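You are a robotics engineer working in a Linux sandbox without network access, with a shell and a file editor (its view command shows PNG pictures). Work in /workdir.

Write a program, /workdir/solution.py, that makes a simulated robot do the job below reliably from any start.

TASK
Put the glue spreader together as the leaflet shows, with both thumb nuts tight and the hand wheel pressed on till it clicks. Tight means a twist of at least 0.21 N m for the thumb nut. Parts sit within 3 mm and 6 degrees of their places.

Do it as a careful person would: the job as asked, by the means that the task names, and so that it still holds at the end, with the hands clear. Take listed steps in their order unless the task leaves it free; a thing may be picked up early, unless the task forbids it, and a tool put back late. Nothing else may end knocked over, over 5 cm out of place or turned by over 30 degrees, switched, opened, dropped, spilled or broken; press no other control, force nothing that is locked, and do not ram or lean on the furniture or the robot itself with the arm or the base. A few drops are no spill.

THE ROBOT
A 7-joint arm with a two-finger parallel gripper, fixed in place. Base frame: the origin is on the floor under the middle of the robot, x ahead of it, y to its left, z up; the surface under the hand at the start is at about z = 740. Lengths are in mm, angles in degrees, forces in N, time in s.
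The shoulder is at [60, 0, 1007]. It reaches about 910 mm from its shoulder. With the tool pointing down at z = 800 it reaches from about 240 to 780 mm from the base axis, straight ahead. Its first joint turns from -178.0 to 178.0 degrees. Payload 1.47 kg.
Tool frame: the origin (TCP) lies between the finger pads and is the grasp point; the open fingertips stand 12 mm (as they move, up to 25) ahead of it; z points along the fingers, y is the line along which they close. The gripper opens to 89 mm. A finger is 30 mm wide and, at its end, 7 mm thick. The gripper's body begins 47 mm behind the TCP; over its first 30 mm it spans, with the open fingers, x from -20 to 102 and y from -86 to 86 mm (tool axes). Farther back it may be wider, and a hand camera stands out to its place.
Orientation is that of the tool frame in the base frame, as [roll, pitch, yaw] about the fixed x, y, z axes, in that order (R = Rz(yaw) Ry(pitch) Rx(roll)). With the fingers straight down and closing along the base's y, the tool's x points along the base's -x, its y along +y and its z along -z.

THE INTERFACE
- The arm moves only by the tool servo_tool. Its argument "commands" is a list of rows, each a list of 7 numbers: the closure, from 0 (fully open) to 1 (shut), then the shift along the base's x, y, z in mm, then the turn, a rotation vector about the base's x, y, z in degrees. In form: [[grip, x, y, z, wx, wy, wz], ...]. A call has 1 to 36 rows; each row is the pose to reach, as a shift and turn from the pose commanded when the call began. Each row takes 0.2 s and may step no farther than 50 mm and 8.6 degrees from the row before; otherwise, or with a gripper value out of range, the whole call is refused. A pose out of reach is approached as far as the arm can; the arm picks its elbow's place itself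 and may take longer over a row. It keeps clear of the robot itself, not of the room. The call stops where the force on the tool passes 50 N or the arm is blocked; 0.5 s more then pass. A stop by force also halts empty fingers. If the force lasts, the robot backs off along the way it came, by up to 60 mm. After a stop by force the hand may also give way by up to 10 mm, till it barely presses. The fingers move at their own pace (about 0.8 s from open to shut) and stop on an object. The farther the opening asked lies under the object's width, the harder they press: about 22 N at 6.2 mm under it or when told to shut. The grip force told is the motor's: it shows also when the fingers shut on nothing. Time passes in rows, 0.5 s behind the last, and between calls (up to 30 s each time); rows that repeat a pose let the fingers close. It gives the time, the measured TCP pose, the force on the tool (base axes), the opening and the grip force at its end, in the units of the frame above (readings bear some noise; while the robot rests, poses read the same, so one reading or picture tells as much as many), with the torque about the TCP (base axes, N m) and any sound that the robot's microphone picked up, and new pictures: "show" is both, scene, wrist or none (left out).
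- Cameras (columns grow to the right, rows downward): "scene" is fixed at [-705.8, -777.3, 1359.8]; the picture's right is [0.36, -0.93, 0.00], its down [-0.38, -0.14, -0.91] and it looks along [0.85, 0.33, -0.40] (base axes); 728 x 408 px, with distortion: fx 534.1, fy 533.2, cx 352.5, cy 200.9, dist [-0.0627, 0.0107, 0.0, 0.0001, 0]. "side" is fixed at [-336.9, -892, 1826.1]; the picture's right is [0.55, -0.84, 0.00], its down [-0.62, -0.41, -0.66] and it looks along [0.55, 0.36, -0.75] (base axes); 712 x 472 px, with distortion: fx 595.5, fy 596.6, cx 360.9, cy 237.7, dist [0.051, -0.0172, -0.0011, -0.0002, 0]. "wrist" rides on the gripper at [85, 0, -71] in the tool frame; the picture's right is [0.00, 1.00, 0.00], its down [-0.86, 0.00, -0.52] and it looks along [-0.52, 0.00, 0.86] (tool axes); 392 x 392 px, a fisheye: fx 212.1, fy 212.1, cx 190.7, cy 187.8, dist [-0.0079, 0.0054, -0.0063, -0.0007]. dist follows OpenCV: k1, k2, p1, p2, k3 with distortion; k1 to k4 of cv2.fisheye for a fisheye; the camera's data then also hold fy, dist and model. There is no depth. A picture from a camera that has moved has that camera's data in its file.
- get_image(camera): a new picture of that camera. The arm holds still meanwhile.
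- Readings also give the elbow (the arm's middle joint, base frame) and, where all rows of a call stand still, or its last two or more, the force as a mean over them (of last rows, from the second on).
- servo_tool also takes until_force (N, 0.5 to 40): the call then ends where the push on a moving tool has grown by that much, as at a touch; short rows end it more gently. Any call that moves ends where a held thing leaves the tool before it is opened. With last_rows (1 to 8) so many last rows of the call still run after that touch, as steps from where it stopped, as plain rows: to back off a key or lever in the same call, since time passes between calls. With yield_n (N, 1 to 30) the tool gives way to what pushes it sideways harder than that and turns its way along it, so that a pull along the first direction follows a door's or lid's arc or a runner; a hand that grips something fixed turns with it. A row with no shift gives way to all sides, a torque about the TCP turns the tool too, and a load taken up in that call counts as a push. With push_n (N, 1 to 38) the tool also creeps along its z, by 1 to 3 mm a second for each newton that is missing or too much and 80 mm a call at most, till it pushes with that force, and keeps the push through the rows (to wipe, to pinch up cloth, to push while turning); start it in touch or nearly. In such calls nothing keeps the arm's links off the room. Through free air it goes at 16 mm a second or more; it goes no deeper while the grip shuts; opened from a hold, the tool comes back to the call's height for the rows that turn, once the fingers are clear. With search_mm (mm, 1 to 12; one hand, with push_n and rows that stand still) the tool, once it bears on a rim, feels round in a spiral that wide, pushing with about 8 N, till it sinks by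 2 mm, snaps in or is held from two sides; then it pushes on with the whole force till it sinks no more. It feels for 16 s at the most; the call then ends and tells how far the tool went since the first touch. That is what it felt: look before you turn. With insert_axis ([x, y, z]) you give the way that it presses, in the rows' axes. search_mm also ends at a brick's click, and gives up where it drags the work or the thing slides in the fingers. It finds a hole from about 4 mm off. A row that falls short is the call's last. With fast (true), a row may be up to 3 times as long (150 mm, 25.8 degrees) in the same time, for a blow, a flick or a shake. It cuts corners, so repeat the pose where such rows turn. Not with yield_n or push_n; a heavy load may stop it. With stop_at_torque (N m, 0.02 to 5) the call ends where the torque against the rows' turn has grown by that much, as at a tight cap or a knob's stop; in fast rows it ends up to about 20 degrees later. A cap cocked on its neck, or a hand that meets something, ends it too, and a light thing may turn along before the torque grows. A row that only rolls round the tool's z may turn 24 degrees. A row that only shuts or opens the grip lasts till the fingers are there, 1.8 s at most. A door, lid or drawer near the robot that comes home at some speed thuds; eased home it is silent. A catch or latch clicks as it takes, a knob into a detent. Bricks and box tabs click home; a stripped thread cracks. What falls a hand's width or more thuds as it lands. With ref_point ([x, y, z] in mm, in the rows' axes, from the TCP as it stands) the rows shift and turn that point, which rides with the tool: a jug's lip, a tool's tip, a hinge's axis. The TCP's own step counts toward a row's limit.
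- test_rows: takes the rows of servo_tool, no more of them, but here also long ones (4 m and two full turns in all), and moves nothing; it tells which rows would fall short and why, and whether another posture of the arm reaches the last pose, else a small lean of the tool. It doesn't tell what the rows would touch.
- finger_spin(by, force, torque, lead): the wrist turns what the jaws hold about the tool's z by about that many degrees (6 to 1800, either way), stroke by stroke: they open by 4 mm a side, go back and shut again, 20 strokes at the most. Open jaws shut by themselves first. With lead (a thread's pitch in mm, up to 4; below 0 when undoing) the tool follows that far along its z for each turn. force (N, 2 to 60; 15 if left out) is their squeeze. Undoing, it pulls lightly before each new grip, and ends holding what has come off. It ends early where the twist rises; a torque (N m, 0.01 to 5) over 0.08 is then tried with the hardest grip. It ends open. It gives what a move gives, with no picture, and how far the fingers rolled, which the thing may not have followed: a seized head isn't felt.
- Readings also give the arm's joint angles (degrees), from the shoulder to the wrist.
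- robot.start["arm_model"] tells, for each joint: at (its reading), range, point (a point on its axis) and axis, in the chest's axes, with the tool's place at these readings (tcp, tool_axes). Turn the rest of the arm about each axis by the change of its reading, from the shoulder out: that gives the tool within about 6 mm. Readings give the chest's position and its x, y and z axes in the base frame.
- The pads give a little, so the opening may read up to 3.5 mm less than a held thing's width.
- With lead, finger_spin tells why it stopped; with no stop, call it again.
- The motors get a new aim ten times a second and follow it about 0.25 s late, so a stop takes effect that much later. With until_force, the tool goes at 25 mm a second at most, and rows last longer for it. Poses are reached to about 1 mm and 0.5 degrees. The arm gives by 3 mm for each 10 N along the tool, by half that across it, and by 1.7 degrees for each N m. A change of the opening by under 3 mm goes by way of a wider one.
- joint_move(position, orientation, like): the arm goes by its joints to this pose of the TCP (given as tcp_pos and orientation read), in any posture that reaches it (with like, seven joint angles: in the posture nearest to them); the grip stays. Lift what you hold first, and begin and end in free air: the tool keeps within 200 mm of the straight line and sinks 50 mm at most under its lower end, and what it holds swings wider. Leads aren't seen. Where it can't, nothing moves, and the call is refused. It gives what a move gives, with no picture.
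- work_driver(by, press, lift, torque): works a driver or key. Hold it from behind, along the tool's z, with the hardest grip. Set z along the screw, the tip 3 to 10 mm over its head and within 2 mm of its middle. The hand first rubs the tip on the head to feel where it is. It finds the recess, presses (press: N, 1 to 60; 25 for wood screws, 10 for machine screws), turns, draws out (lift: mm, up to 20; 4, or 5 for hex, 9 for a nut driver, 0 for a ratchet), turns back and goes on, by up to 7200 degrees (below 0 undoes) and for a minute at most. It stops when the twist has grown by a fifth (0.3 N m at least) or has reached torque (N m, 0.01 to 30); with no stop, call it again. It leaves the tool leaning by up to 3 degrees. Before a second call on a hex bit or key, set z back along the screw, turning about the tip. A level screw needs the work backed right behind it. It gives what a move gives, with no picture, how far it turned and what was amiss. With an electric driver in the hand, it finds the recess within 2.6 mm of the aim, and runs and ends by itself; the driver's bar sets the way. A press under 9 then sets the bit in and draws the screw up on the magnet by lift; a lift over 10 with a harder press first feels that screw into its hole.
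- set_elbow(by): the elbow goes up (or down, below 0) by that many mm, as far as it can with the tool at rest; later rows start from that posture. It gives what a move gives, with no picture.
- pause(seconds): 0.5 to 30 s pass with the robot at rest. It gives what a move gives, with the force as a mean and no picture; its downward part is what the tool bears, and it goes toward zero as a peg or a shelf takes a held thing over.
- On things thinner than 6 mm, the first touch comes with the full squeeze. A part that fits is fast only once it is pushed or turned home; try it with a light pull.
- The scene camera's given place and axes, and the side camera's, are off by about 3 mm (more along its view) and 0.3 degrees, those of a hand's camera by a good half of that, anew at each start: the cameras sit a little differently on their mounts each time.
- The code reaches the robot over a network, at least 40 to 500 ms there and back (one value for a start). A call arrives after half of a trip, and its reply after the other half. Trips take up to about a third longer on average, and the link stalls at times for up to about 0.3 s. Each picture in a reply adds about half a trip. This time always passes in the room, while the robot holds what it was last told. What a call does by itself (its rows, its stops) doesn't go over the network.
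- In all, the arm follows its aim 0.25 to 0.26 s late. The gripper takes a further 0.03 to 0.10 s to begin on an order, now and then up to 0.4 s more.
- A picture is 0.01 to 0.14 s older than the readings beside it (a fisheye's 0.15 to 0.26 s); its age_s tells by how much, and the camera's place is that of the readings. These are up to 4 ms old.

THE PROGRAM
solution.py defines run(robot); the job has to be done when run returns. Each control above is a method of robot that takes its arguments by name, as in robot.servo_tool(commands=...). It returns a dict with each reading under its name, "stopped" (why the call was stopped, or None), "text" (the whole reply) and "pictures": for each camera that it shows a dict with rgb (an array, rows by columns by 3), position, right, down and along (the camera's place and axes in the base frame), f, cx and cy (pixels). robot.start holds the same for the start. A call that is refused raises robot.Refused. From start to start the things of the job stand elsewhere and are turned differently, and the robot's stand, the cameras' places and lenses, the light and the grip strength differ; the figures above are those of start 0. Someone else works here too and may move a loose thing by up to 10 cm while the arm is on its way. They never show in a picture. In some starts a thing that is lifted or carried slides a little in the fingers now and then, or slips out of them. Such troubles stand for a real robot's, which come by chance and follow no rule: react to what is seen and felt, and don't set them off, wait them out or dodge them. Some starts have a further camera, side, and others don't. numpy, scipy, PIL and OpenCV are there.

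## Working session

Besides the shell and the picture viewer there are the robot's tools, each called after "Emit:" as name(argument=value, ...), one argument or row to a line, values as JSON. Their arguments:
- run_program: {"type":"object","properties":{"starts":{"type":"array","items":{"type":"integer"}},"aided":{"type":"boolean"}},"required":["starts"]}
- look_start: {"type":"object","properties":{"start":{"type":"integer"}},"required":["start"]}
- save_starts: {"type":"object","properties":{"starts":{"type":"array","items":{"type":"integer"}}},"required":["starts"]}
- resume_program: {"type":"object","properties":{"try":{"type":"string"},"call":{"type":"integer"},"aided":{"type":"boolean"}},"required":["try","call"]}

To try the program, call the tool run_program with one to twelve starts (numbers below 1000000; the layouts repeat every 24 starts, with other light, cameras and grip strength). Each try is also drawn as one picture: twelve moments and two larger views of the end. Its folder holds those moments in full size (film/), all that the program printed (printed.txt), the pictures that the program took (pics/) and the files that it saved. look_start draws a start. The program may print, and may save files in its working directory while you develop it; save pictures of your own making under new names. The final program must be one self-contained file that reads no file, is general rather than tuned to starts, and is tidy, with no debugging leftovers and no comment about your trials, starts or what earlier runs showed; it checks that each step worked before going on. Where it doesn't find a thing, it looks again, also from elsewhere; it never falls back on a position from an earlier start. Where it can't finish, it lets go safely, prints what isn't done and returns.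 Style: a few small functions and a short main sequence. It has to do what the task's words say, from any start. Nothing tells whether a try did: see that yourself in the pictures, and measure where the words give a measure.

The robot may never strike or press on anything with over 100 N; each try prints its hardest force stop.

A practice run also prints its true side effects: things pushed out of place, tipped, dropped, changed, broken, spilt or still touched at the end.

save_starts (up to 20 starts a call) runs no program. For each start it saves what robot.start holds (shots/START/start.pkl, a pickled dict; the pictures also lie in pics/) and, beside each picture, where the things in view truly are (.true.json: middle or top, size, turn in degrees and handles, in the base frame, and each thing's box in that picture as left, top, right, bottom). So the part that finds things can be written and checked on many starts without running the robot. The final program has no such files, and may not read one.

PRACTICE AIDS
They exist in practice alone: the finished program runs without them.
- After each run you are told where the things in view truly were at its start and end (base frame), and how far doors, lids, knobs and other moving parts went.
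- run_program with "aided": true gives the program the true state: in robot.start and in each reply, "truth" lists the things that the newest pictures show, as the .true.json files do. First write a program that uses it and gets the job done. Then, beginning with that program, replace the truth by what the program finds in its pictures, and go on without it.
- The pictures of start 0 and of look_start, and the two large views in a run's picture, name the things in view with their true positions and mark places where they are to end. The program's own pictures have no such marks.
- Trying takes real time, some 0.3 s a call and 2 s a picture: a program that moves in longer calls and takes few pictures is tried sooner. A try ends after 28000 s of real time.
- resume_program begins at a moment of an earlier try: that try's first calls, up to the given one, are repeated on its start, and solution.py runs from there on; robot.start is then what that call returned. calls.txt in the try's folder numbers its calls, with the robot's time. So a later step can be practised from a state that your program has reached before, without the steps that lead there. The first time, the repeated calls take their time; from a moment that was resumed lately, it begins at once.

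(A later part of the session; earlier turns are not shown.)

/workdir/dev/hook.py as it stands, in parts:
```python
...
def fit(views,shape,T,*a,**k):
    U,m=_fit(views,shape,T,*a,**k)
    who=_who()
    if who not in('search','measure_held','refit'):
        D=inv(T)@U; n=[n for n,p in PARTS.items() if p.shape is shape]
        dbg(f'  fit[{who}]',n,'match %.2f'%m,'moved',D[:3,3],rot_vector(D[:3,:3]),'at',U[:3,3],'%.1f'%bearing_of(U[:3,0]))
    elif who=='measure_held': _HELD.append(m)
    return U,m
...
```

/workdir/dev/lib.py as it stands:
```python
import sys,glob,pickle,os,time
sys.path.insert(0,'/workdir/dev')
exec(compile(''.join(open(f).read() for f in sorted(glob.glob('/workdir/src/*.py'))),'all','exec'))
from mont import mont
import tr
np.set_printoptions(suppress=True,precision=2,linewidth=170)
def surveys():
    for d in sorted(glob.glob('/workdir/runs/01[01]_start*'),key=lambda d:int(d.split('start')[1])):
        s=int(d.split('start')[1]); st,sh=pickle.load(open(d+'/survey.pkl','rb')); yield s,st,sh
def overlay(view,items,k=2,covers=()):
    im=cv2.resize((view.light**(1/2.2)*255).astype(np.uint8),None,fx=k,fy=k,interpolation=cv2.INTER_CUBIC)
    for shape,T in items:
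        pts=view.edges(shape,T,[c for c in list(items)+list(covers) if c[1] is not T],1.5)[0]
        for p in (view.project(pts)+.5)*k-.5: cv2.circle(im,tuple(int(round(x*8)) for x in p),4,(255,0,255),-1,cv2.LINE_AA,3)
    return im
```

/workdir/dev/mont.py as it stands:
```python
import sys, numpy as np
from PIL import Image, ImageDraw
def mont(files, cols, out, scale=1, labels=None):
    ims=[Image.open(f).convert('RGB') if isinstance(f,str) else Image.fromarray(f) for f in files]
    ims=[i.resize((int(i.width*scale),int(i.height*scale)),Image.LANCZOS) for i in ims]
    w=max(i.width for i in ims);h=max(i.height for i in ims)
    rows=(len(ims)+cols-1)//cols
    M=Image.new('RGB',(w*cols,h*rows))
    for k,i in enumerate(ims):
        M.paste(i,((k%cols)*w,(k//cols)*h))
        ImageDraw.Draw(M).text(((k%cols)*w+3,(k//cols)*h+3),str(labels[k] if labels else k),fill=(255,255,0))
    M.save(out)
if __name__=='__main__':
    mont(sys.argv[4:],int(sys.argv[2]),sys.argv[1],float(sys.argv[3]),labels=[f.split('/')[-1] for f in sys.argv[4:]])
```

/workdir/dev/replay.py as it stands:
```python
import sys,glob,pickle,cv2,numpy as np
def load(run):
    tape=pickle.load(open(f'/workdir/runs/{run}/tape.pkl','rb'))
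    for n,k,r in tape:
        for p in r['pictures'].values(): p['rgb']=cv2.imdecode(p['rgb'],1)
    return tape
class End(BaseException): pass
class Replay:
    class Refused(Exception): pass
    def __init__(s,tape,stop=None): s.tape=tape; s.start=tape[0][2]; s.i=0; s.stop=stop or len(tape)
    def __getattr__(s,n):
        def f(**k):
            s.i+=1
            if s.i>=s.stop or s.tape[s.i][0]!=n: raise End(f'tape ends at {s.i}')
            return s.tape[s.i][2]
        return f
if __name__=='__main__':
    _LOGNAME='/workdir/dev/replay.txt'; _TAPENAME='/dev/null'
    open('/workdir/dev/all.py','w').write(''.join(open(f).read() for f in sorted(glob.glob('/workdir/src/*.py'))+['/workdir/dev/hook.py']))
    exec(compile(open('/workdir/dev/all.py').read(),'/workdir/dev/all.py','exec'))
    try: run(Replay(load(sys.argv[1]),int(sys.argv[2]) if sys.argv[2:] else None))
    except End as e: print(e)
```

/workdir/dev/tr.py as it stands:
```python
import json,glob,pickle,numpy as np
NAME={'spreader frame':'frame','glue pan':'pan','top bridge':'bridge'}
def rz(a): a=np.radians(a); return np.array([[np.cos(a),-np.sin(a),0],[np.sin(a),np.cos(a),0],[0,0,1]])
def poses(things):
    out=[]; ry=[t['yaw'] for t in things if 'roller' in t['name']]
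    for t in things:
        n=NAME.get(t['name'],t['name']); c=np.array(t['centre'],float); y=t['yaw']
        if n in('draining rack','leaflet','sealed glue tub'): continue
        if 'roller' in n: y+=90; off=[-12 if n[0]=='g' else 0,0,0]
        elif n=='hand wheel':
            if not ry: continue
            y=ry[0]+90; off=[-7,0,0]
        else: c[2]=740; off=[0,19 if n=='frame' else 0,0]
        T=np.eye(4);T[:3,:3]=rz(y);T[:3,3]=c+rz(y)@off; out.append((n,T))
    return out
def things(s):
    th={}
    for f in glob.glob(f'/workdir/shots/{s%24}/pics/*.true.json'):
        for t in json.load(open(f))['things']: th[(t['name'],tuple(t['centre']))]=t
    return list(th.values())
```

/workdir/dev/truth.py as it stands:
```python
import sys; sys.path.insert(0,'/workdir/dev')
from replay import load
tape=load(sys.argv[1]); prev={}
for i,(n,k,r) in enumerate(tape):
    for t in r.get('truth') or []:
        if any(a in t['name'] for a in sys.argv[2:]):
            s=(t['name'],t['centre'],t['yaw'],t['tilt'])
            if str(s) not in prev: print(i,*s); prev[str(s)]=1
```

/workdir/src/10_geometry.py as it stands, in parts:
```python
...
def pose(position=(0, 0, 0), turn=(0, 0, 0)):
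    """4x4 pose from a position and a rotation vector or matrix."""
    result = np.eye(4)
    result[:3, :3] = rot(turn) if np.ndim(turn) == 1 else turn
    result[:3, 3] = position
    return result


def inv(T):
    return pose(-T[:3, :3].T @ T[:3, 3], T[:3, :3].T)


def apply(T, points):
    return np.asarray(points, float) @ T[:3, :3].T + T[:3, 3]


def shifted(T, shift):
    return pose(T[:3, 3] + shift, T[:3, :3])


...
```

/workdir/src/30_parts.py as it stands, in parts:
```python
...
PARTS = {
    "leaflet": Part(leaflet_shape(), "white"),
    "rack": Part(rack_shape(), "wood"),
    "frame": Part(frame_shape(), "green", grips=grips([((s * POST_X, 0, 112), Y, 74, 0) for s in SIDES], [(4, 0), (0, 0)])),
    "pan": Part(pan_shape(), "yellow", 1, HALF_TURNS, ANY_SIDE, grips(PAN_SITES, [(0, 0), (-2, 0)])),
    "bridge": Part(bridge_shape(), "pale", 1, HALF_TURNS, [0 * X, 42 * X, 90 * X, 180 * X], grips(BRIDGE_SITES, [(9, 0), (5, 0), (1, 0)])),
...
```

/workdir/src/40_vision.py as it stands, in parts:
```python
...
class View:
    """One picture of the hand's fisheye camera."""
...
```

View /workdir/m.png

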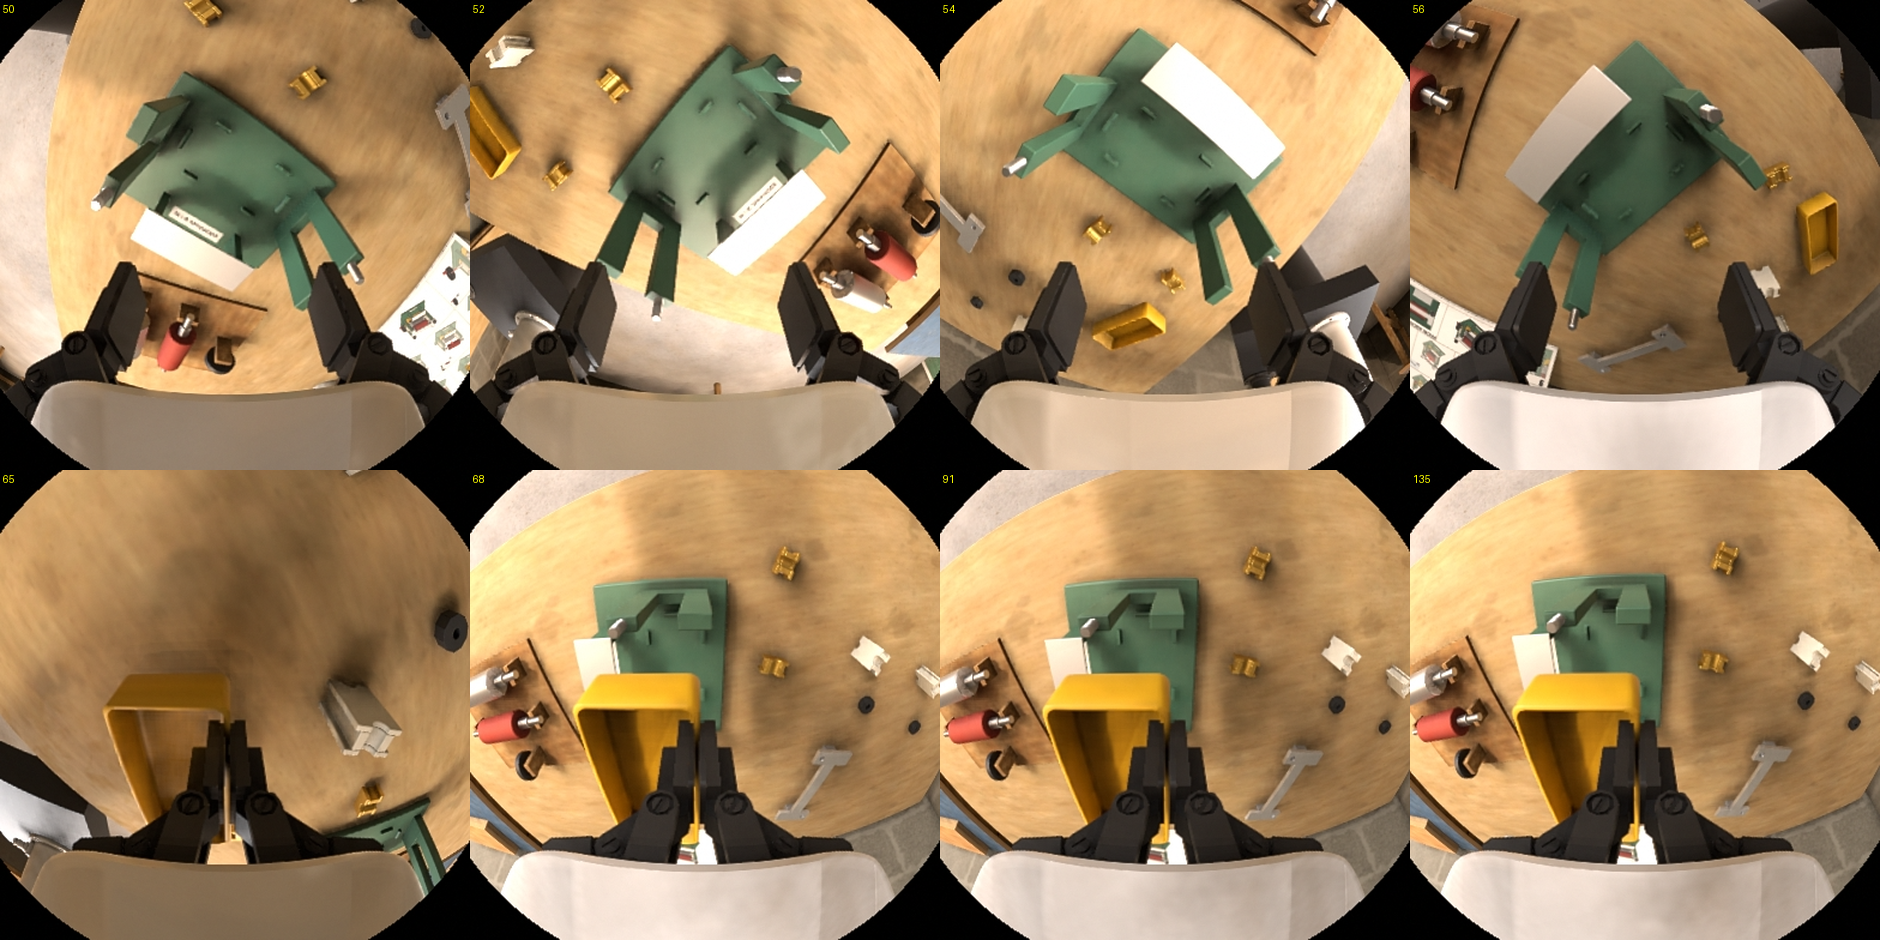

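```bash
cd /workdir && export OMP_NUM_THREADS=1 OPENBLAS_NUM_THREADS=1 && cat >> dev/lib.py <<'E'
from replay import load
def tape_views(tape,mount=np.eye(4)):
    out={}
    for i,(n,k,r) in enumerate(tape):
        if n!='get_image': last=r; continue
        out[i]=(r['pictures']['wrist'],pose(last['tcp_pos'],Rotation.from_euler('xyz',last['orientation'],True).as_matrix()),last['width'])
    def get(i):
        v=View(*out[i]); v.eye=v.told@mount; return v
    return list(out),get
def true_frame(tape,i):
    t=[t for n,k,r in tape[:i+1] for t in r.get('truth') or [] if 'frame' in t['name']][-1]
    F=pose(turn=Z*t['yaw']); return shifted(F,(np.array(t['centre'])-apply(F,(0,-19,79)))*(1,1,0)+740*Z)
E
python - <<'E'
exec(open('/workdir/dev/lib.py').read())
tape=load('018_start25'); ids,get=tape_views(tape)
sh=PARTS['frame'].shape
for sel in ([20,22,24,26],[50,52,54,56]):
    vs=[get(i) for i in sel]; F=true_frame(tape,sel[0])
    for dx in (0,-5,-10,5,10):
        T,m=fit(vs,sh,F@pose(dx*X),reaches=(9,6,4,2)); print(sel[0],dx,(inv(F)@T)[:3,3],round(m,2))
T=pose((521.39,233.5,740),31.3*Z)
mont([overlay(v,[(sh,U)]) for U in (F,T) for v in vs[:3]],3,'/workdir/m.png',0.8)
E
```

```text
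20 0 [ 0.43 -0.64  0.  ] 0.36
20 -5 [ 0.42 -0.64  0.  ] 0.36
20 -10 [-8.32 -0.33  0.  ] 0.21
20 5 [ 0.45 -0.63  0.  ] 0.36
20 10 [ 0.74 -0.7   0.  ] 0.36
50 0 [ 0.11 -1.01  0.  ] 0.36
50 -5 [-0.   -0.99  0.  ] 0.36
50 -10 [-6.3  -1.03  0.  ] 0.21
50 5 [ 0.2  -1.02  0.  ] 0.36
50 10 [ 1.48 -1.2   0.  ] 0.37
```

View /workdir/m.png

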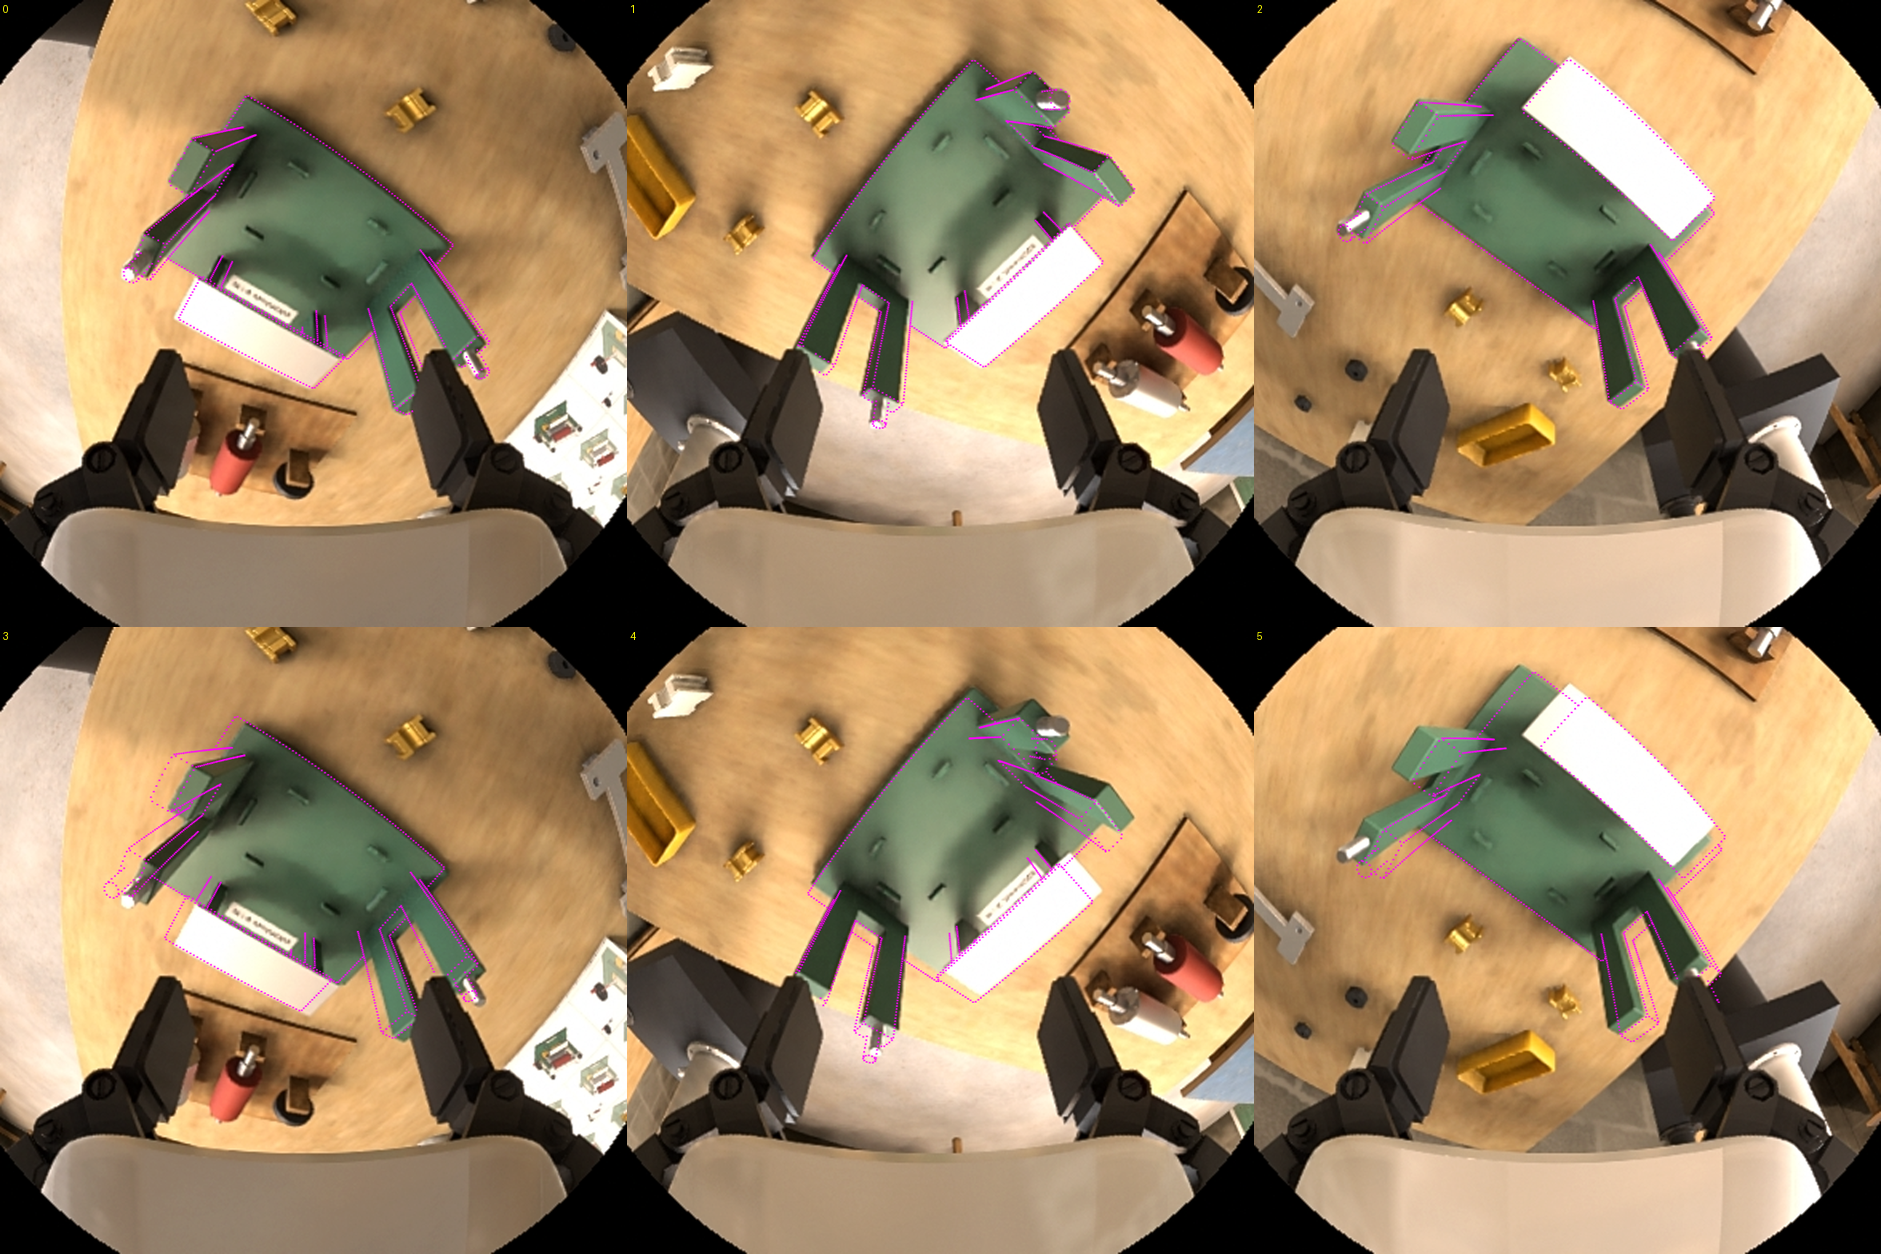

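```bash
cd /workdir && grep -A45 "#201" runs/018_start25/log.txt | cut -c1-230 | head -60
```

```text
   #201 t=399 servo 5r g1.00 d[-0.0, 0.0, 6.1] {'until_force': 20} -> [478.5, 235.8, 811.2] F [-0.7, 1.0, 0.3] w 3.0
!! TROUBLE the pan does not go in
>> get_clear
   #202 t=407 servo 36r g1.00 d[0.3, 0.0, 162.3] {'until_force': 20} -> [478.0, 235.7, 973.6] F [0.1, -0.3, -0.5] w 3.0
>> set_down
  plan[set_down] tool [ 38.13 -27.99  48.4 ] z [-0.01  0.   -1.  ] w 2 c2.3 [ 81. 554. 788.   0.  -0. -36.]
   #203 t=411 servo 28r g1.00 d[-331.7, 311.4, -0.1]  -> [312.8, 460.3, 974.7] F [0.0, -0.5, -0.1] w 3.0 out of reach, approached as far as the arm can: row 18 (row 18: joint 1 at its end (1 is at the shoulder); short by 19.0 mm a
   #204 t=412 servo 5r g1.00 d[-24.9, 13.0, -0.2]  -> [312.2, 461.5, 975.5] F [-0.7, -0.2, -1.7] w 3.0 out of reach, approached as far as the arm can: row 2 (row 2: joint 1 at its end (1 is at the shoulder); short by 7.0 mm and 2.
   #205 t=414 servo 36r g1.00 d[-24.2, 12.5, -166.0] {'until_force': 5} -> [310.8, 462.5, 953.2] F [0.0, 0.8, -1.0] w 3.0 out of reach, approached as far as the arm can: row 7 (row 7: joint 1 at its end (1 is at the shoulder); sho
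>> get_clear
   #206 t=422 servo 36r g1.00 d[110.7, -57.1, 116.3] {'until_force': 20} -> [420.0, 405.6, 1068.9] F [-0.2, 0.4, -0.9] w 3.0
   #207 t=426 servo 10r g1.00 d[7.6, -3.8, 11.2] {'until_force': 20} -> [428.4, 401.1, 1080.2] F [-0.4, 0.0, -1.3] w 3.0
>> set_down
  plan[set_down] tool [ 38.13 -27.99  48.4 ] z [-0.01  0.   -1.  ] w 2 c2.3 [ 81. 554. 788.   0.  -0. -36.]
   #208 t=427 servo 14r g1.00 d[-181.7, 93.9, -17.8]  -> [379.9, 437.0, 1075.3] F [0.1, 0.4, -1.1] w 3.0 out of reach, approached as far as the arm can: row 5 (row 5: joint 1 at its end (1 is at the shoulder); short by 6.0 mm and 
   #209 t=429 servo 6r g1.00 d[-35.0, 16.5, -15.3]  -> [362.3, 444.9, 1067.2] F [0.5, -0.3, -0.7] w 3.0 out of reach, approached as far as the arm can: row 4 (row 4: joint 1 at its end (1 is at the shoulder); short by 11.0 mm and 
   #210 t=437 servo 36r g1.00 d[-29.1, 13.8, -165.6] {'until_force': 5} -> [331.6, 458.4, 901.7] F [-0.4, -1.2, 0.6] w 3.0
>> get_clear
   #211 t=445 servo 36r g1.00 d[117.6, -56.5, 108.8] {'until_force': 20} -> [450.5, 401.9, 1011.3] F [-0.1, 0.5, -0.8] w 3.0
   #212 t=448 servo 12r g1.00 d[13.4, -6.5, 23.7] {'until_force': 20} -> [464.3, 395.7, 1035.0] F [-0.4, 0.6, 0.2] w 3.0
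>> set_down
  plan[set_down] tool [ 38.13 -27.99  48.4 ] z [-0.01  0.   -1.  ] w 2 c2.3 [ 81. 554. 788.   0.  -0. -36.]
   #213 t=451 servo 15r g1.00 d[-204.8, 98.2, -12.0]  -> [375.8, 450.3, 1029.7] F [-0.4, 0.9, 0.0] w 3.0 out of reach, approached as far as the arm can: row 8 (row 8: joint 1 at its end (1 is at the shoulder); short by 19.0 mm and
   #214 t=452 servo 5r g1.00 d[-34.4, 14.5, -8.4]  -> [366.3, 453.8, 1027.2] F [-0.1, -1.2, -0.7] w 3.0 out of reach, approached as far as the arm can: row 3 (row 3: joint 1 at its end (1 is at the shoulder); short by 15.0 mm and 
   #215 t=459 servo 36r g1.00 d[-30.4, 12.9, -164.4] {'until_force': 5} -> [342.8, 464.2, 890.7] F [-1.1, 0.1, -1.5] w 3.0 out of reach, approached as far as the arm can: row 31 (row 31: joint 1 at its end (1 is at the shoulder); 
>> get_clear
   #216 t=467 servo 36r g1.00 d[120.1, -50.8, 109.8] {'until_force': 20} -> [461.7, 412.8, 1001.2] F [-0.1, 0.1, -1.4] w 3.0
   #217 t=471 servo 14r g1.00 d[19.9, -8.3, 31.1] {'until_force': 20} -> [482.3, 404.6, 1031.5] F [-0.8, -0.2, 0.3] w 3.0
>> set_down
  plan[set_down] tool [ 38.13 -27.99  48.4 ] z [-0.01  0.   -1.  ] w 2 c2.3 [ 81. 554. 788.   0.  -0. -36.]
   #218 t=473 servo 15r g1.00 d[-217.0, 91.9, -13.0]  -> [438.4, 433.2, 1030.2] F [0.1, 0.4, -1.8] w 3.0 out of reach, approached as far as the arm can: row 5 (row 5: joint 1 at its end (1 is at the shoulder); short by 20.0 mm and
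   #219 t=475 servo 6r g1.00 d[-43.7, 17.1, -8.5]  -> [394.5, 448.8, 1021.5] F [0.6, 0.3, -0.5] w 3.0
   #220 t=483 servo 36r g1.00 d[-34.3, 13.6, -163.6] {'until_force': 5} -> [359.5, 462.9, 858.5] F [0.1, -0.9, -0.3] w 3.0
>> get_clear
   #221 t=491 servo 36r g1.00 d[122.6, -48.6, 107.2] {'until_force': 20} -> [483.1, 413.4, 964.7] F [0.3, 0.1, -0.2] w 3.0
   #222 t=496 servo 17r g1.00 d[28.9, -11.4, 43.7] {'until_force': 20} -> [511.4, 402.4, 1008.8] F [-0.7, -0.2, 0.2] w 3.0
>> set_down
  plan[set_down] tool [ 38.13 -27.99  48.4 ] z [-0.01  0.   -1.  ] w 2 c2.3 [ 81. 554. 788.   0.  -0. -36.]
   #223 t=497 servo 16r g1.00 d[-235.5, 93.4, -10.3]  -> [504.7, 407.4, 1008.9] F [0.4, 0.4, -0.9] w 3.0 out of reach, approached as far as the arm can: row 2 (row 2: joint 1 at its end (1 is at the shoulder); short by 8.0 mm and 
   #224 t=499 servo 6r g1.00 d[-53.7, 21.0, -5.3]  -> [450.8, 427.5, 1003.8] F [-0.2, 0.3, -0.6] w 3.0
   #225 t=507 servo 36r g1.00 d[-42.1, 16.6, -161.2] {'until_force': 5} -> [408.9, 445.6, 842.0] F [-1.0, 0.7, -0.7] w 3.0
>> get_clear
   #226 t=515 servo 36r g1.00 d[130.5, -50.6, 95.2] {'until_force': 20} -> [539.6, 394.9, 938.4] F [-0.2, 0.3, -0.7] w 3.0
Traceback (most recent call last):
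  File "solution.py", line 1428, in run
    try: _run(_Rec(robot))
```

```bash
cd /workdir && export OMP_NUM_THREADS=1 OPENBLAS_NUM_THREADS=1 && python dev/truth.py 018_start28 pan | head -30; grep -A150 "do_step pan" runs/018_start28/log.txt | grep -v -e picture -e refit | cut -c1-200 | head -120
```

```text
0 glue pan [391.0, 420.0, 756.0] -91.0 0
33 glue pan [392.0, 420.0, 756.0] -91.0 0
34 glue pan [391.0, 419.0, 781.0] -91.0 0
36 glue pan [392.0, 420.0, 943.0] -91.0 0
37 glue pan [424.0, 342.0, 756.0] -106.0 0
157 glue pan [423.0, 343.0, 756.0] -106.0 0
158 glue pan [423.0, 343.0, 781.0] -106.0 0
160 glue pan [424.0, 344.0, 942.0] -106.0 0
161 glue pan [362.0, 565.0, 989.0] 29.0 90
162 glue pan [370.0, 581.0, 990.0] 27.0 90
163 glue pan [371.0, 580.0, 823.0] 23.0 90
164 glue pan [370.0, 579.0, 819.0] 24.0 90
165 glue pan [370.0, 580.0, 803.0] 36.0 90
166 glue pan [371.0, 580.0, 803.0] -135.0 90
176 glue pan [371.0, 580.0, 803.0] -62.0 90
211 glue pan [372.0, 579.0, 803.0] 174.0 90
212 glue pan [372.0, 579.0, 803.0] -135.0 90
246 glue pan [372.0, 579.0, 803.0] -169.0 90
>> do_step pan
  plan[fetch] tool [ 38.   -28.    48.42] z [ 0.  0. -1.] w 2 c2.3 [ 52. 584. 788.   0.   0.  38.] [ -0. 383. 800.   0.  -0.   3.]
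>> pick pan
   #27 t=82 servo 32r g0.00 d[16.4, 435.7, 0.0]  -> [420.4, 460.1, 950.7] F [0.1, -0.7, 0.6] w 88.9
   #29 t=84 servo 1r g0.84 d[0.0, 0.0, 0.0]  -> [420.4, 459.8, 950.3] F [0.2, -0.1, 0.4] w 13.4 mean force: [0.0, 0.02, -0.15]
   #30 t=90 servo 27r g0.84 d[0.1, -0.2, -116.7] {'until_force': 8} -> [420.6, 459.1, 832.8] F [0.6, -0.6, 1.0] w 13.4
   #32 t=93 servo 13r g0.84 d[-0.4, -3.2, -44.9] {'until_force': 8} -> [420.0, 456.8, 787.9] F [0.5, -0.2, 0.1] w 13.4
   #33 t=94 servo 1r g1.00 d[0.0, 0.0, 0.0]  -> [419.8, 456.9, 787.9] F [0.2, -0.2, -0.2] w 2.5 mean force: [0.09, 0.17, 0.25]
   #34 t=96 servo 9r g1.00 d[0.0, 0.0, 25.0] {'until_force': 20} -> [419.3, 456.0, 812.7] F [0.6, 0.0, -1.4] w 2.5
  held pan match0 0.37 best 0.48(1) shift [-0.09  0.    1.39] turn [-0.    0.95  0.01]
  plan[fetch] tool [ 39.28 -27.99  48.62] z [-0.02  0.   -1.  ] w 2 c2.3 [ -0. 384. 801.  -0.  -1.   3.]
>> insert pan
   #36 t=100 servo 12r g1.00 d[-0.5, -0.4, 162.1]  -> [419.4, 457.0, 975.4] F [0.8, -0.3, -0.1] w 2.5
   #37 t=103 servo 31r g1.00 d[24.7, -459.3, -1.6]  -> [482.4, 302.0, 974.8] F [0.8, -0.9, 0.8] w 0.1 heard: thud stopped in row 12: the held thing left the tool; the commanded pose is now the measure
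!! TROUBLE the pan slipped out of the fingers
>> get_clear
   #38 t=105 servo 8r g1.00 d[-72.6, -51.9, 55.2]  -> [409.6, 249.6, 1030.2] F [0.0, 0.0, 0.2] w 0.1
   #39 t=107 servo 1r g0.00 d[0.0, 0.0, 0.0]  -> [409.7, 249.6, 1030.5] F [-0.4, -0.3, -0.5] w 88.8 mean force: [0.23, -0.16, 0.1]
   #40 t=112 joint   -> [409.9, 250.1, 1030.1] F [0.0, -0.3, -0.9] w 88.8
>> survey
   #41 t=116 servo 14r g0.00 d[48.5, -412.0, -10.0]  -> [457.6, -160.3, 1020.6] F [-1.8, -0.1, 0.8] w 88.8
   #43 t=118 servo 7r g0.00 d[120.5, -49.2, -0.1]  -> [578.5, -212.1, 1020.6] F [0.1, 0.3, -0.2] w 88.8
   #45 t=121 servo 11r g0.00 d[36.0, 287.8, -0.1]  -> [615.2, 76.5, 1020.3] F [-0.4, 0.4, 0.4] w 88.8
   #47 t=123 servo 7r g0.00 d[-128.8, -17.8, -0.0]  -> [484.3, 58.8, 1018.9] F [0.1, -0.1, 0.3] w 88.8
   #49 t=126 servo 9r g0.00 d[-86.3, 205.1, 0.2]  -> [399.0, 263.9, 1019.9] F [0.3, -0.1, -0.8] w 88.8
   #51 t=128 servo 7r g0.00 d[102.7, 79.8, 0.0]  -> [503.4, 343.9, 1020.2] F [0.6, 0.4, -0.5] w 88.8
   #53 t=133 servo 18r g0.00 d[-98.5, -320.3, -70.0]  -> [402.8, 23.7, 950.4] F [0.4, 0.1, 0.1] w 88.8
   #55 t=137 servo 15r g0.00 d[0.1, -0.0, -0.1]  -> [403.9, 23.7, 949.9] F [0.1, 0.4, -0.2] w 88.8
   #57 t=141 servo 15r g0.00 d[-0.0, -0.0, 0.0]  -> [404.1, 22.3, 950.2] F [0.5, 0.3, 0.3] w 88.8
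   #59 t=144 servo 15r g0.00 d[-0.1, 0.2, -0.0]  -> [404.3, 23.6, 949.9] F [-0.9, -0.1, 0.3] w 88.8
  fit[locate_frame] ['frame'] match 0.57 moved [ 0.17  0.32 -0.  ] [-0.   -0.   -0.18] at [403.55  23.2  740.  ] -177.8
  fit[locate_frame] ['frame'] match 0.14 moved [ 0.49 -1.04 -0.  ] [0.   0.   0.18] at [402.69  60.47 740.  ] 2.5
>> find_astray pan
>> inspect pan
   #61 t=156 servo 26r g0.00 d[21.4, 322.6, -0.0]  -> [425.4, 345.7, 950.0] F [-0.1, 0.1, 0.7] w 88.8
   #62 t=162 servo 24r g0.00 d[-0.0, 0.1, -104.0] {'until_force': 8} -> [425.7, 346.1, 846.6] F [0.4, 0.5, -0.7] w 88.8
   #64 t=164 servo 6r g0.00 d[0.4, -0.0, 104.0]  -> [425.4, 344.9, 950.3] F [-0.6, 1.0, 0.1] w 88.8
   #65 t=169 servo 23r g0.00 d[-64.7, -22.5, 19.6]  -> [361.8, 322.9, 969.3] F [0.1, -0.6, 0.2] w 88.8
   #66 t=176 servo 34r g0.00 d[-0.1, 0.1, -155.0] {'until_force': 8} -> [361.0, 323.9, 814.7] F [0.4, -0.3, -0.1] w 88.8
   #68 t=179 servo 7r g0.00 d[0.0, 0.4, 155.2]  -> [361.7, 324.8, 971.1] F [-0.4, 1.0, 0.0] w 88.8
   #69 t=186 servo 34r g0.00 d[38.0, -40.8, -14.8]  -> [398.4, 283.4, 954.8] F [1.0, 0.6, -0.1] w 88.8
   #70 t=193 servo 32r g0.00 d[0.1, -0.0, -140.5] {'until_force': 8} -> [402.3, 283.0, 820.8] F [0.1, 0.3, -0.5] w 88.8 the forearm leant on something, up to 53 N hardest press of base, trunk or arm s
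!! TROUBLE something is in the way
>> get_clear
   #71 t=194 servo 1r g0.00 d[0.0, 0.0, 0.0]  -> [402.3, 282.8, 820.8] F [-0.9, 0.8, 0.9] w 88.8 mean force: [0.13, 0.12, -0.21] hardest press of base, trunk or arm so far: 53 N stops so far: 1
   #72 t=197 servo 13r g0.00 d[-13.6, -31.5, 29.3] {'until_force': 12} -> [388.7, 252.5, 849.4] F [0.2, 0.0, 0.1] w 88.8 hardest press of base, trunk or arm so far: 53 N stops so far: 1
   #73 t=203 servo 25r g0.00 d[-0.0, 0.9, 105.1] {'until_force': 12} -> [389.2, 253.2, 954.1] F [0.7, -0.1, -0.6] w 88.8 hardest press of base, trunk or arm so far: 53 N stops so far: 1
   #74 t=205 servo 14r g0.00 d[12.1, 9.6, 75.1]  -> [395.6, 257.8, 994.7] F [0.4, 0.1, -0.1] w 88.8 out of reach, approached as far as the arm can: row 8 (row 8: joint 3, 7 at its end (1 is at the sho
   #75 t=206 servo 1r g0.00 d[0.8, 0.7, 5.3]  -> [397.9, 256.7, 998.8] F [-0.3, 0.3, -0.1] w 88.8 hardest press of base, trunk or arm so far: 53 N stops so far: 1
   #76 t=207 servo 1r g0.00 d[0.0, 0.0, 0.0]  -> [397.8, 256.6, 998.6] F [0.0, 0.2, -0.5] w 88.8 mean force: [-0.02, -0.1, 0.26] hardest press of base, trunk or arm so far: 53 N stops so far: 1
   #77 t=215 joint   -> [400.8, 262.1, 1030.1] F [0.1, -0.2, -0.2] w 88.8 hardest press of base, trunk or arm so far: 53 N stops so far: 1
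>> survey
   #78 t=219 servo 15r g0.00 d[57.5, -424.2, -10.0]  -> [458.1, -161.9, 1019.8] F [-0.4, -0.3, 0.3] w 88.8 hardest press of base, trunk or arm so far: 53 N stops so far: 1
   #80 t=221 servo 7r g0.00 d[120.5, -49.0, 0.0]  -> [578.8, -211.6, 1020.6] F [0.2, -0.1, 0.3] w 88.8 hardest press of base, trunk or arm so far: 53 N stops so far: 1
   #82 t=224 servo 11r g0.00 d[36.0, 287.7, -0.1]  -> [614.5, 77.1, 1020.4] F [-0.1, 1.1, -0.2] w 88.8 hardest press of base, trunk or arm so far: 53 N stops so far: 1
   #84 t=226 servo 7r g0.00 d[-128.7, -17.9, -0.1]  -> [485.9, 59.6, 1019.3] F [-0.3, 0.3, 0.1] w 88.8 hardest press of base, trunk or arm so far: 53 N stops so far: 1
   #86 t=229 servo 9r g0.00 d[-86.5, 205.0, 0.1]  -> [400.0, 263.7, 1020.1] F [-0.8, -0.1, 0.0] w 88.8 hardest press of base, trunk or arm so far: 53 N stops so far: 1
   #88 t=231 servo 7r g0.00 d[102.5, 79.8, -0.0]  -> [503.7, 343.3, 1019.4] F [0.4, 0.6, 0.2] w 88.8 hardest press of base, trunk or arm so far: 53 N stops so far: 1
   #90 t=236 servo 18r g0.00 d[-98.9, -319.7, -69.9]  -> [403.1, 24.0, 949.5] F [-0.2, -0.5, 0.0] w 88.8 hardest press of base, trunk or arm so far: 53 N stops so far: 1
   #92 t=240 servo 15r g0.00 d[0.1, 0.0, 0.1]  -> [403.4, 23.5, 950.4] F [0.6, 0.2, 0.3] w 88.8 hardest press of base, trunk or arm so far: 53 N stops so far: 1
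   #94 t=244 servo 15r g0.00 d[0.0, 0.1, -0.1]  -> [403.2, 23.7, 949.8] F [0.8, -0.5, -0.4] w 88.8 hardest press of base, trunk or arm so far: 53 N stops so far: 1
   #96 t=248 servo 15r g0.00 d[0.0, 0.0, 0.0]  -> [403.1, 24.1, 950.0] F [-0.9, 0.1, 0.4] w 88.8 hardest press of base, trunk or arm so far: 53 N stops so far: 1
  fit[locate_frame] ['frame'] match 0.57 moved [-0.49  0.79 -0.  ] [-0.    0.    0.05] at [403.96  23.23 740.  ] -177.9
  fit[locate_frame] ['frame'] match 0.14 moved [-1.35 -1.63 -0.  ] [ 0.   -0.    0.38] at [400.75  60.3  740.  ] 2.5
>> find_astray pan
>> inspect pan
   #98 t=260 servo 26r g0.00 d[21.7, 321.4, -0.0]  -> [425.5, 345.3, 950.2] F [-0.6, 0.5, -0.5] w 88.8 hardest press of base, trunk or arm so far: 53 N stops so far: 1
   #99 t=265 servo 24r g0.00 d[-0.1, 0.0, -104.0] {'until_force': 8} -> [425.0, 345.4, 845.9] F [0.1, 0.4, 1.4] w 88.8 hardest press of base, trunk or arm so far: 53 N stops so far: 1
   #101 t=267 servo 6r g0.00 d[-0.0, -0.0, 104.1]  -> [424.1, 345.2, 950.0] F [0.1, 0.2, -0.5] w 88.8 hardest press of base, trunk or arm so far: 53 N stops so far: 1
   #102 t=272 servo 23r g0.00 d[-64.1, -22.6, 19.7]  -> [360.3, 321.9, 969.8] F [0.2, -0.4, 0.1] w 88.8 hardest press of base, trunk or arm so far: 53 N stops so far: 1
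   #103 t=280 servo 35r g0.00 d[0.1, 0.1, -155.0] {'until_force': 8} -> [360.5, 322.8, 815.3] F [0.5, -0.5, 0.6] w 88.8 hardest press of base, trunk or arm so far: 53 N stops so far: 1
   #105 t=282 servo 7r g0.00 d[-0.2, 0.0, 154.8]  -> [359.4, 321.8, 969.7] F [0.2, -1.1, 0.4] w 88.8 hardest press of base, trunk or arm so far: 53 N stops so far: 1
   #106 t=290 servo 34r g0.00 d[38.5, -40.1, -14.3]  -> [399.5, 282.7, 954.9] F [0.3, 0.4, 0.8] w 88.8 hardest press of base, trunk or arm so far: 53 N stops so far: 1
   #107 t=296 servo 32r g0.00 d[-0.1, -0.0, -140.5] {'until_force': 8} -> [402.9, 282.5, 822.2] F [-0.3, -0.7, 0.3] w 88.8 the forearm leant on something, up to 54 N hardest press of base, trunk or ar
!! TROUBLE something is in the way
>> get_clear
   #108 t=297 servo 1r g0.00 d[0.0, 0.0, 0.0]  -> [403.0, 282.1, 822.1] F [-0.5, -0.5, 0.2] w 88.8 mean force: [0.13, 0.18, 0.27] hardest press of base, trunk or arm so far: 53 N stops so far: 2
   #109 t=300 servo 13r g0.00 d[-13.6, -31.7, 29.1] {'until_force': 12} -> [388.9, 250.7, 851.3] F [0.0, -0.7, -0.1] w 88.8 hardest press of base, trunk or arm so far: 53 N stops so far: 2
   #110 t=306 servo 24r g0.00 d[-0.3, -0.0, 103.7] {'until_force': 12} -> [389.6, 250.5, 954.9] F [-0.5, -0.2, -0.4] w 88.8 hardest press of base, trunk or arm so far: 53 N stops so far: 2
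   #111 t=308 servo 13r g0.00 d[13.3, 9.5, 75.0]  -> [396.7, 255.5, 994.7] F [0.2, 0.3, -0.2] w 88.8 out of reach, approached as far as the arm can: row 8 (row 8: joint 3, 7 at its end (1 is at the sh
   #112 t=309 servo 1r g0.00 d[0.8, 0.7, 5.3]  -> [398.9, 255.0, 999.8] F [0.6, 0.5, 0.2] w 88.8 hardest press of base, trunk or arm so far: 53 N stops so far: 2
   #113 t=310 servo 1r g0.00 d[0.0, 0.0, 0.0]  -> [398.8, 254.9, 999.6] F [-0.5, -0.5, -0.3] w 88.8 mean force: [-0.13, -0.28, 0.03] hardest press of base, trunk or arm so far: 53 N stops so far: 2
   #114 t=317 joint   -> [401.8, 260.4, 1029.9] F [0.0, -0.4, -0.5] w 88.8 hardest press of base, trunk or arm so far: 53 N stops so far: 2
>> survey
   #115 t=320 servo 15r g0.00 d[56.0, -422.3, -10.0]  -> [457.7, -162.9, 1020.8] F [0.5, 0.0, 0.2] w 88.8 hardest press of base, trunk or arm so far: 53 N stops so far: 2
   #117 t=322 servo 7r g0.00 d[120.5, -48.9, -0.1]  -> [580.2, -210.7, 1020.0] F [-0.7, 0.8, 1.1] w 88.8 hardest press of base, trunk or arm so far: 53 N stops so far: 2
   #119 t=326 servo 11r g0.00 d[35.8, 287.6, 0.0]  -> [614.1, 76.8, 1019.0] F [0.2, 0.2, -0.1] w 88.8 hardest press of base, trunk or arm so far: 53 N stops so far: 2
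   #121 t=328 servo 7r g0.00 d[-128.7, -17.8, 0.1]  -> [485.3, 58.6, 1019.2] F [0.3, 0.4, -0.4] w 88.8 hardest press of base, trunk or arm so far: 53 N stops so far: 2
   #123 t=330 servo 9r g0.00 d[-86.4, 205.1, 0.1]  -> [399.7, 263.6, 1019.9] F [0.8, -0.6, 0.2] w 88.8 hardest press of base, trunk or arm so far: 53 N stops so far: 2
   #125 t=333 servo 7r g0.00 d[102.6, 79.8, 0.0]  -> [503.0, 344.1, 1020.2] F [0.3, -0.3, -0.9] w 88.8 hardest press of base, trunk or arm so far: 53 N stops so far: 2
   #127 t=338 servo 18r g0.00 d[-98.1, -320.3, -70.0]  -> [403.9, 23.3, 949.5] F [0.7, -0.3, -0.4] w 88.8 hardest press of base, trunk or arm so far: 53 N stops so far: 2
   #129 t=342 servo 15r g0.00 d[0.0, 0.0, 0.1]  -> [403.4, 23.1, 949.3] F [0.3, -0.5, 0.0] w 88.8 hardest press of base, trunk or arm so far: 53 N stops so far: 2
--
>> do_step pan
  no plan[fetch]
>> park pan
  plan[park] tool [-11.62   0.     3.88] z [0.5  0.   0.87] w 58 c0.3 [ 44. 510. 768. -15. -26.  30.] [ 62. 646. 815. -18.  57. -17.]
>> pick pan
   #150 t=444 servo 7r g0.00 d[-0.1, -0.0, 122.2]  -> [382.0, 344.1, 956.0] F [-0.2, 0.0, -0.7] w 88.8 hardest press of base, trunk or arm so far: 53 N stops so far: 2
   #151 t=447 servo 11r g0.00 d[50.3, 31.8, -3.2]  -> [431.9, 376.8, 954.2] F [0.0, 0.7, 1.0] w 88.8 hardest press of base, trunk or arm so far: 53 N stops so far: 2
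   #153 t=448 servo 1r g0.21 d[0.0, 0.0, 0.0]  -> [431.9, 376.6, 954.1] F [0.4, -0.9, -0.4] w 70.2 mean force: [0.09, -0.08, -0.15] hardest press of base, trunk or arm so far: 53 N stops so far: 2
   #154 t=456 servo 33r g0.21 d[0.6, -1.4, -147.0] {'until_force': 8} -> [433.9, 374.8, 807.6] F [-0.4, 0.8, -0.6] w 70.2 hardest press of base, trunk or arm so far: 53 N stops so far: 2
   #156 t=459 servo 13r g0.21 d[-7.2, -22.4, -39.0] {'until_force': 8} -> [425.7, 351.6, 767.6] F [-1.0, -0.8, 0.1] w 70.2 hardest press of base, trunk or arm so far: 53 N stops so far: 2
   #157 t=461 servo 1r g1.00 d[0.0, 0.0, 0.0]  -> [425.8, 351.7, 767.9] F [-0.3, -0.4, -0.5] w 58.0 mean force: [0.02, -0.07, 0.19] hardest press of base, trunk or arm so far: 53 N stops so far: 2
   #158 t=463 servo 9r g1.00 d[0.0, 0.0, 25.0] {'until_force': 20} -> [425.9, 352.3, 792.9] F [-0.3, -0.2, -0.7] w 58.0 hardest press of base, trunk or arm so far: 53 N stops so far: 2
  held pan match0 0.45 best 0.50(6) shift [0.02 0.   0.03] turn [ 0.    0.13 -0.  ]
>> set_down
  plan[set_down] tool [-10.91   0.     4.05] z [ 0.5  -0.    0.86] w 58 c0.3 [ 62. 646. 814. -18.  57. -17.]
   #160 t=467 servo 12r g1.00 d[-0.0, 0.1, 161.2]  -> [426.4, 352.8, 953.6] F [0.4, -0.2, -1.0] w 58.0 hardest press of base, trunk or arm so far: 53 N stops so far: 2
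   #161 t=471 servo 17r g1.00 d[-72.0, 204.8, 44.8]  -> [353.2, 556.7, 998.9] F [0.0, -0.8, -0.7] w 58.0 hardest press of base, trunk or arm so far: 53 N stops so far: 2
   #162 t=472 servo 1r g1.00 d[7.7, 14.4, 0.0]  -> [360.8, 572.4, 999.0] F [-0.2, -0.1, -0.8] w 58.0 hardest press of base, trunk or arm so far: 53 N stops so far: 2
   #163 t=480 servo 36r g1.00 d[0.1, -0.1, -165.7] {'until_force': 5} -> [362.5, 572.1, 832.9] F [0.6, -0.1, -0.8] w 58.0 hardest press of base, trunk or arm so far: 53 N stops so far: 2
   #164 t=481 servo 2r g1.00 d[-0.1, -0.1, -4.2] {'until_force': 5} -> [361.8, 570.9, 828.8] F [-0.3, -0.3, -0.5] w 58.0 hardest press of base, trunk or arm so far: 53 N stops so far: 2
   #165 t=485 servo 17r g1.00 d[-0.0, 0.1, -18.0] {'until_force': 3} -> [362.0, 571.7, 812.4] F [0.0, 0.4, 0.5] w 58.0 hardest press of base, trunk or arm so far: 53 N stops so far: 2 stopped in row 1
>> release
   #166 t=486 servo 1r g0.26 d[0.0, 0.0, 0.0]  -> [362.8, 571.3, 812.3] F [0.1, 0.2, -0.3] w 66.6 mean force: [-0.17, 0.17, -0.04] hardest press of base, trunk or arm so far: 53 N stops so far: 2
   #167 t=489 servo 12r g0.26 d[-26.5, -27.6, 22.6] {'until_force': 8} -> [335.7, 544.0, 835.4] F [-0.2, 0.1, 1.4] w 66.6 hardest press of base, trunk or arm so far: 53 N stops so far: 2
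  no plan[fetch]
>> park pan
  plan[park] tool [-21.23   0.    24.  ] z [ 1.  0. -0.] w 58 c0.0 [ 62. 665. 824.  -0.  -0. -17.] [ 62. 665. 824.  -0.  -0. -17.]
```

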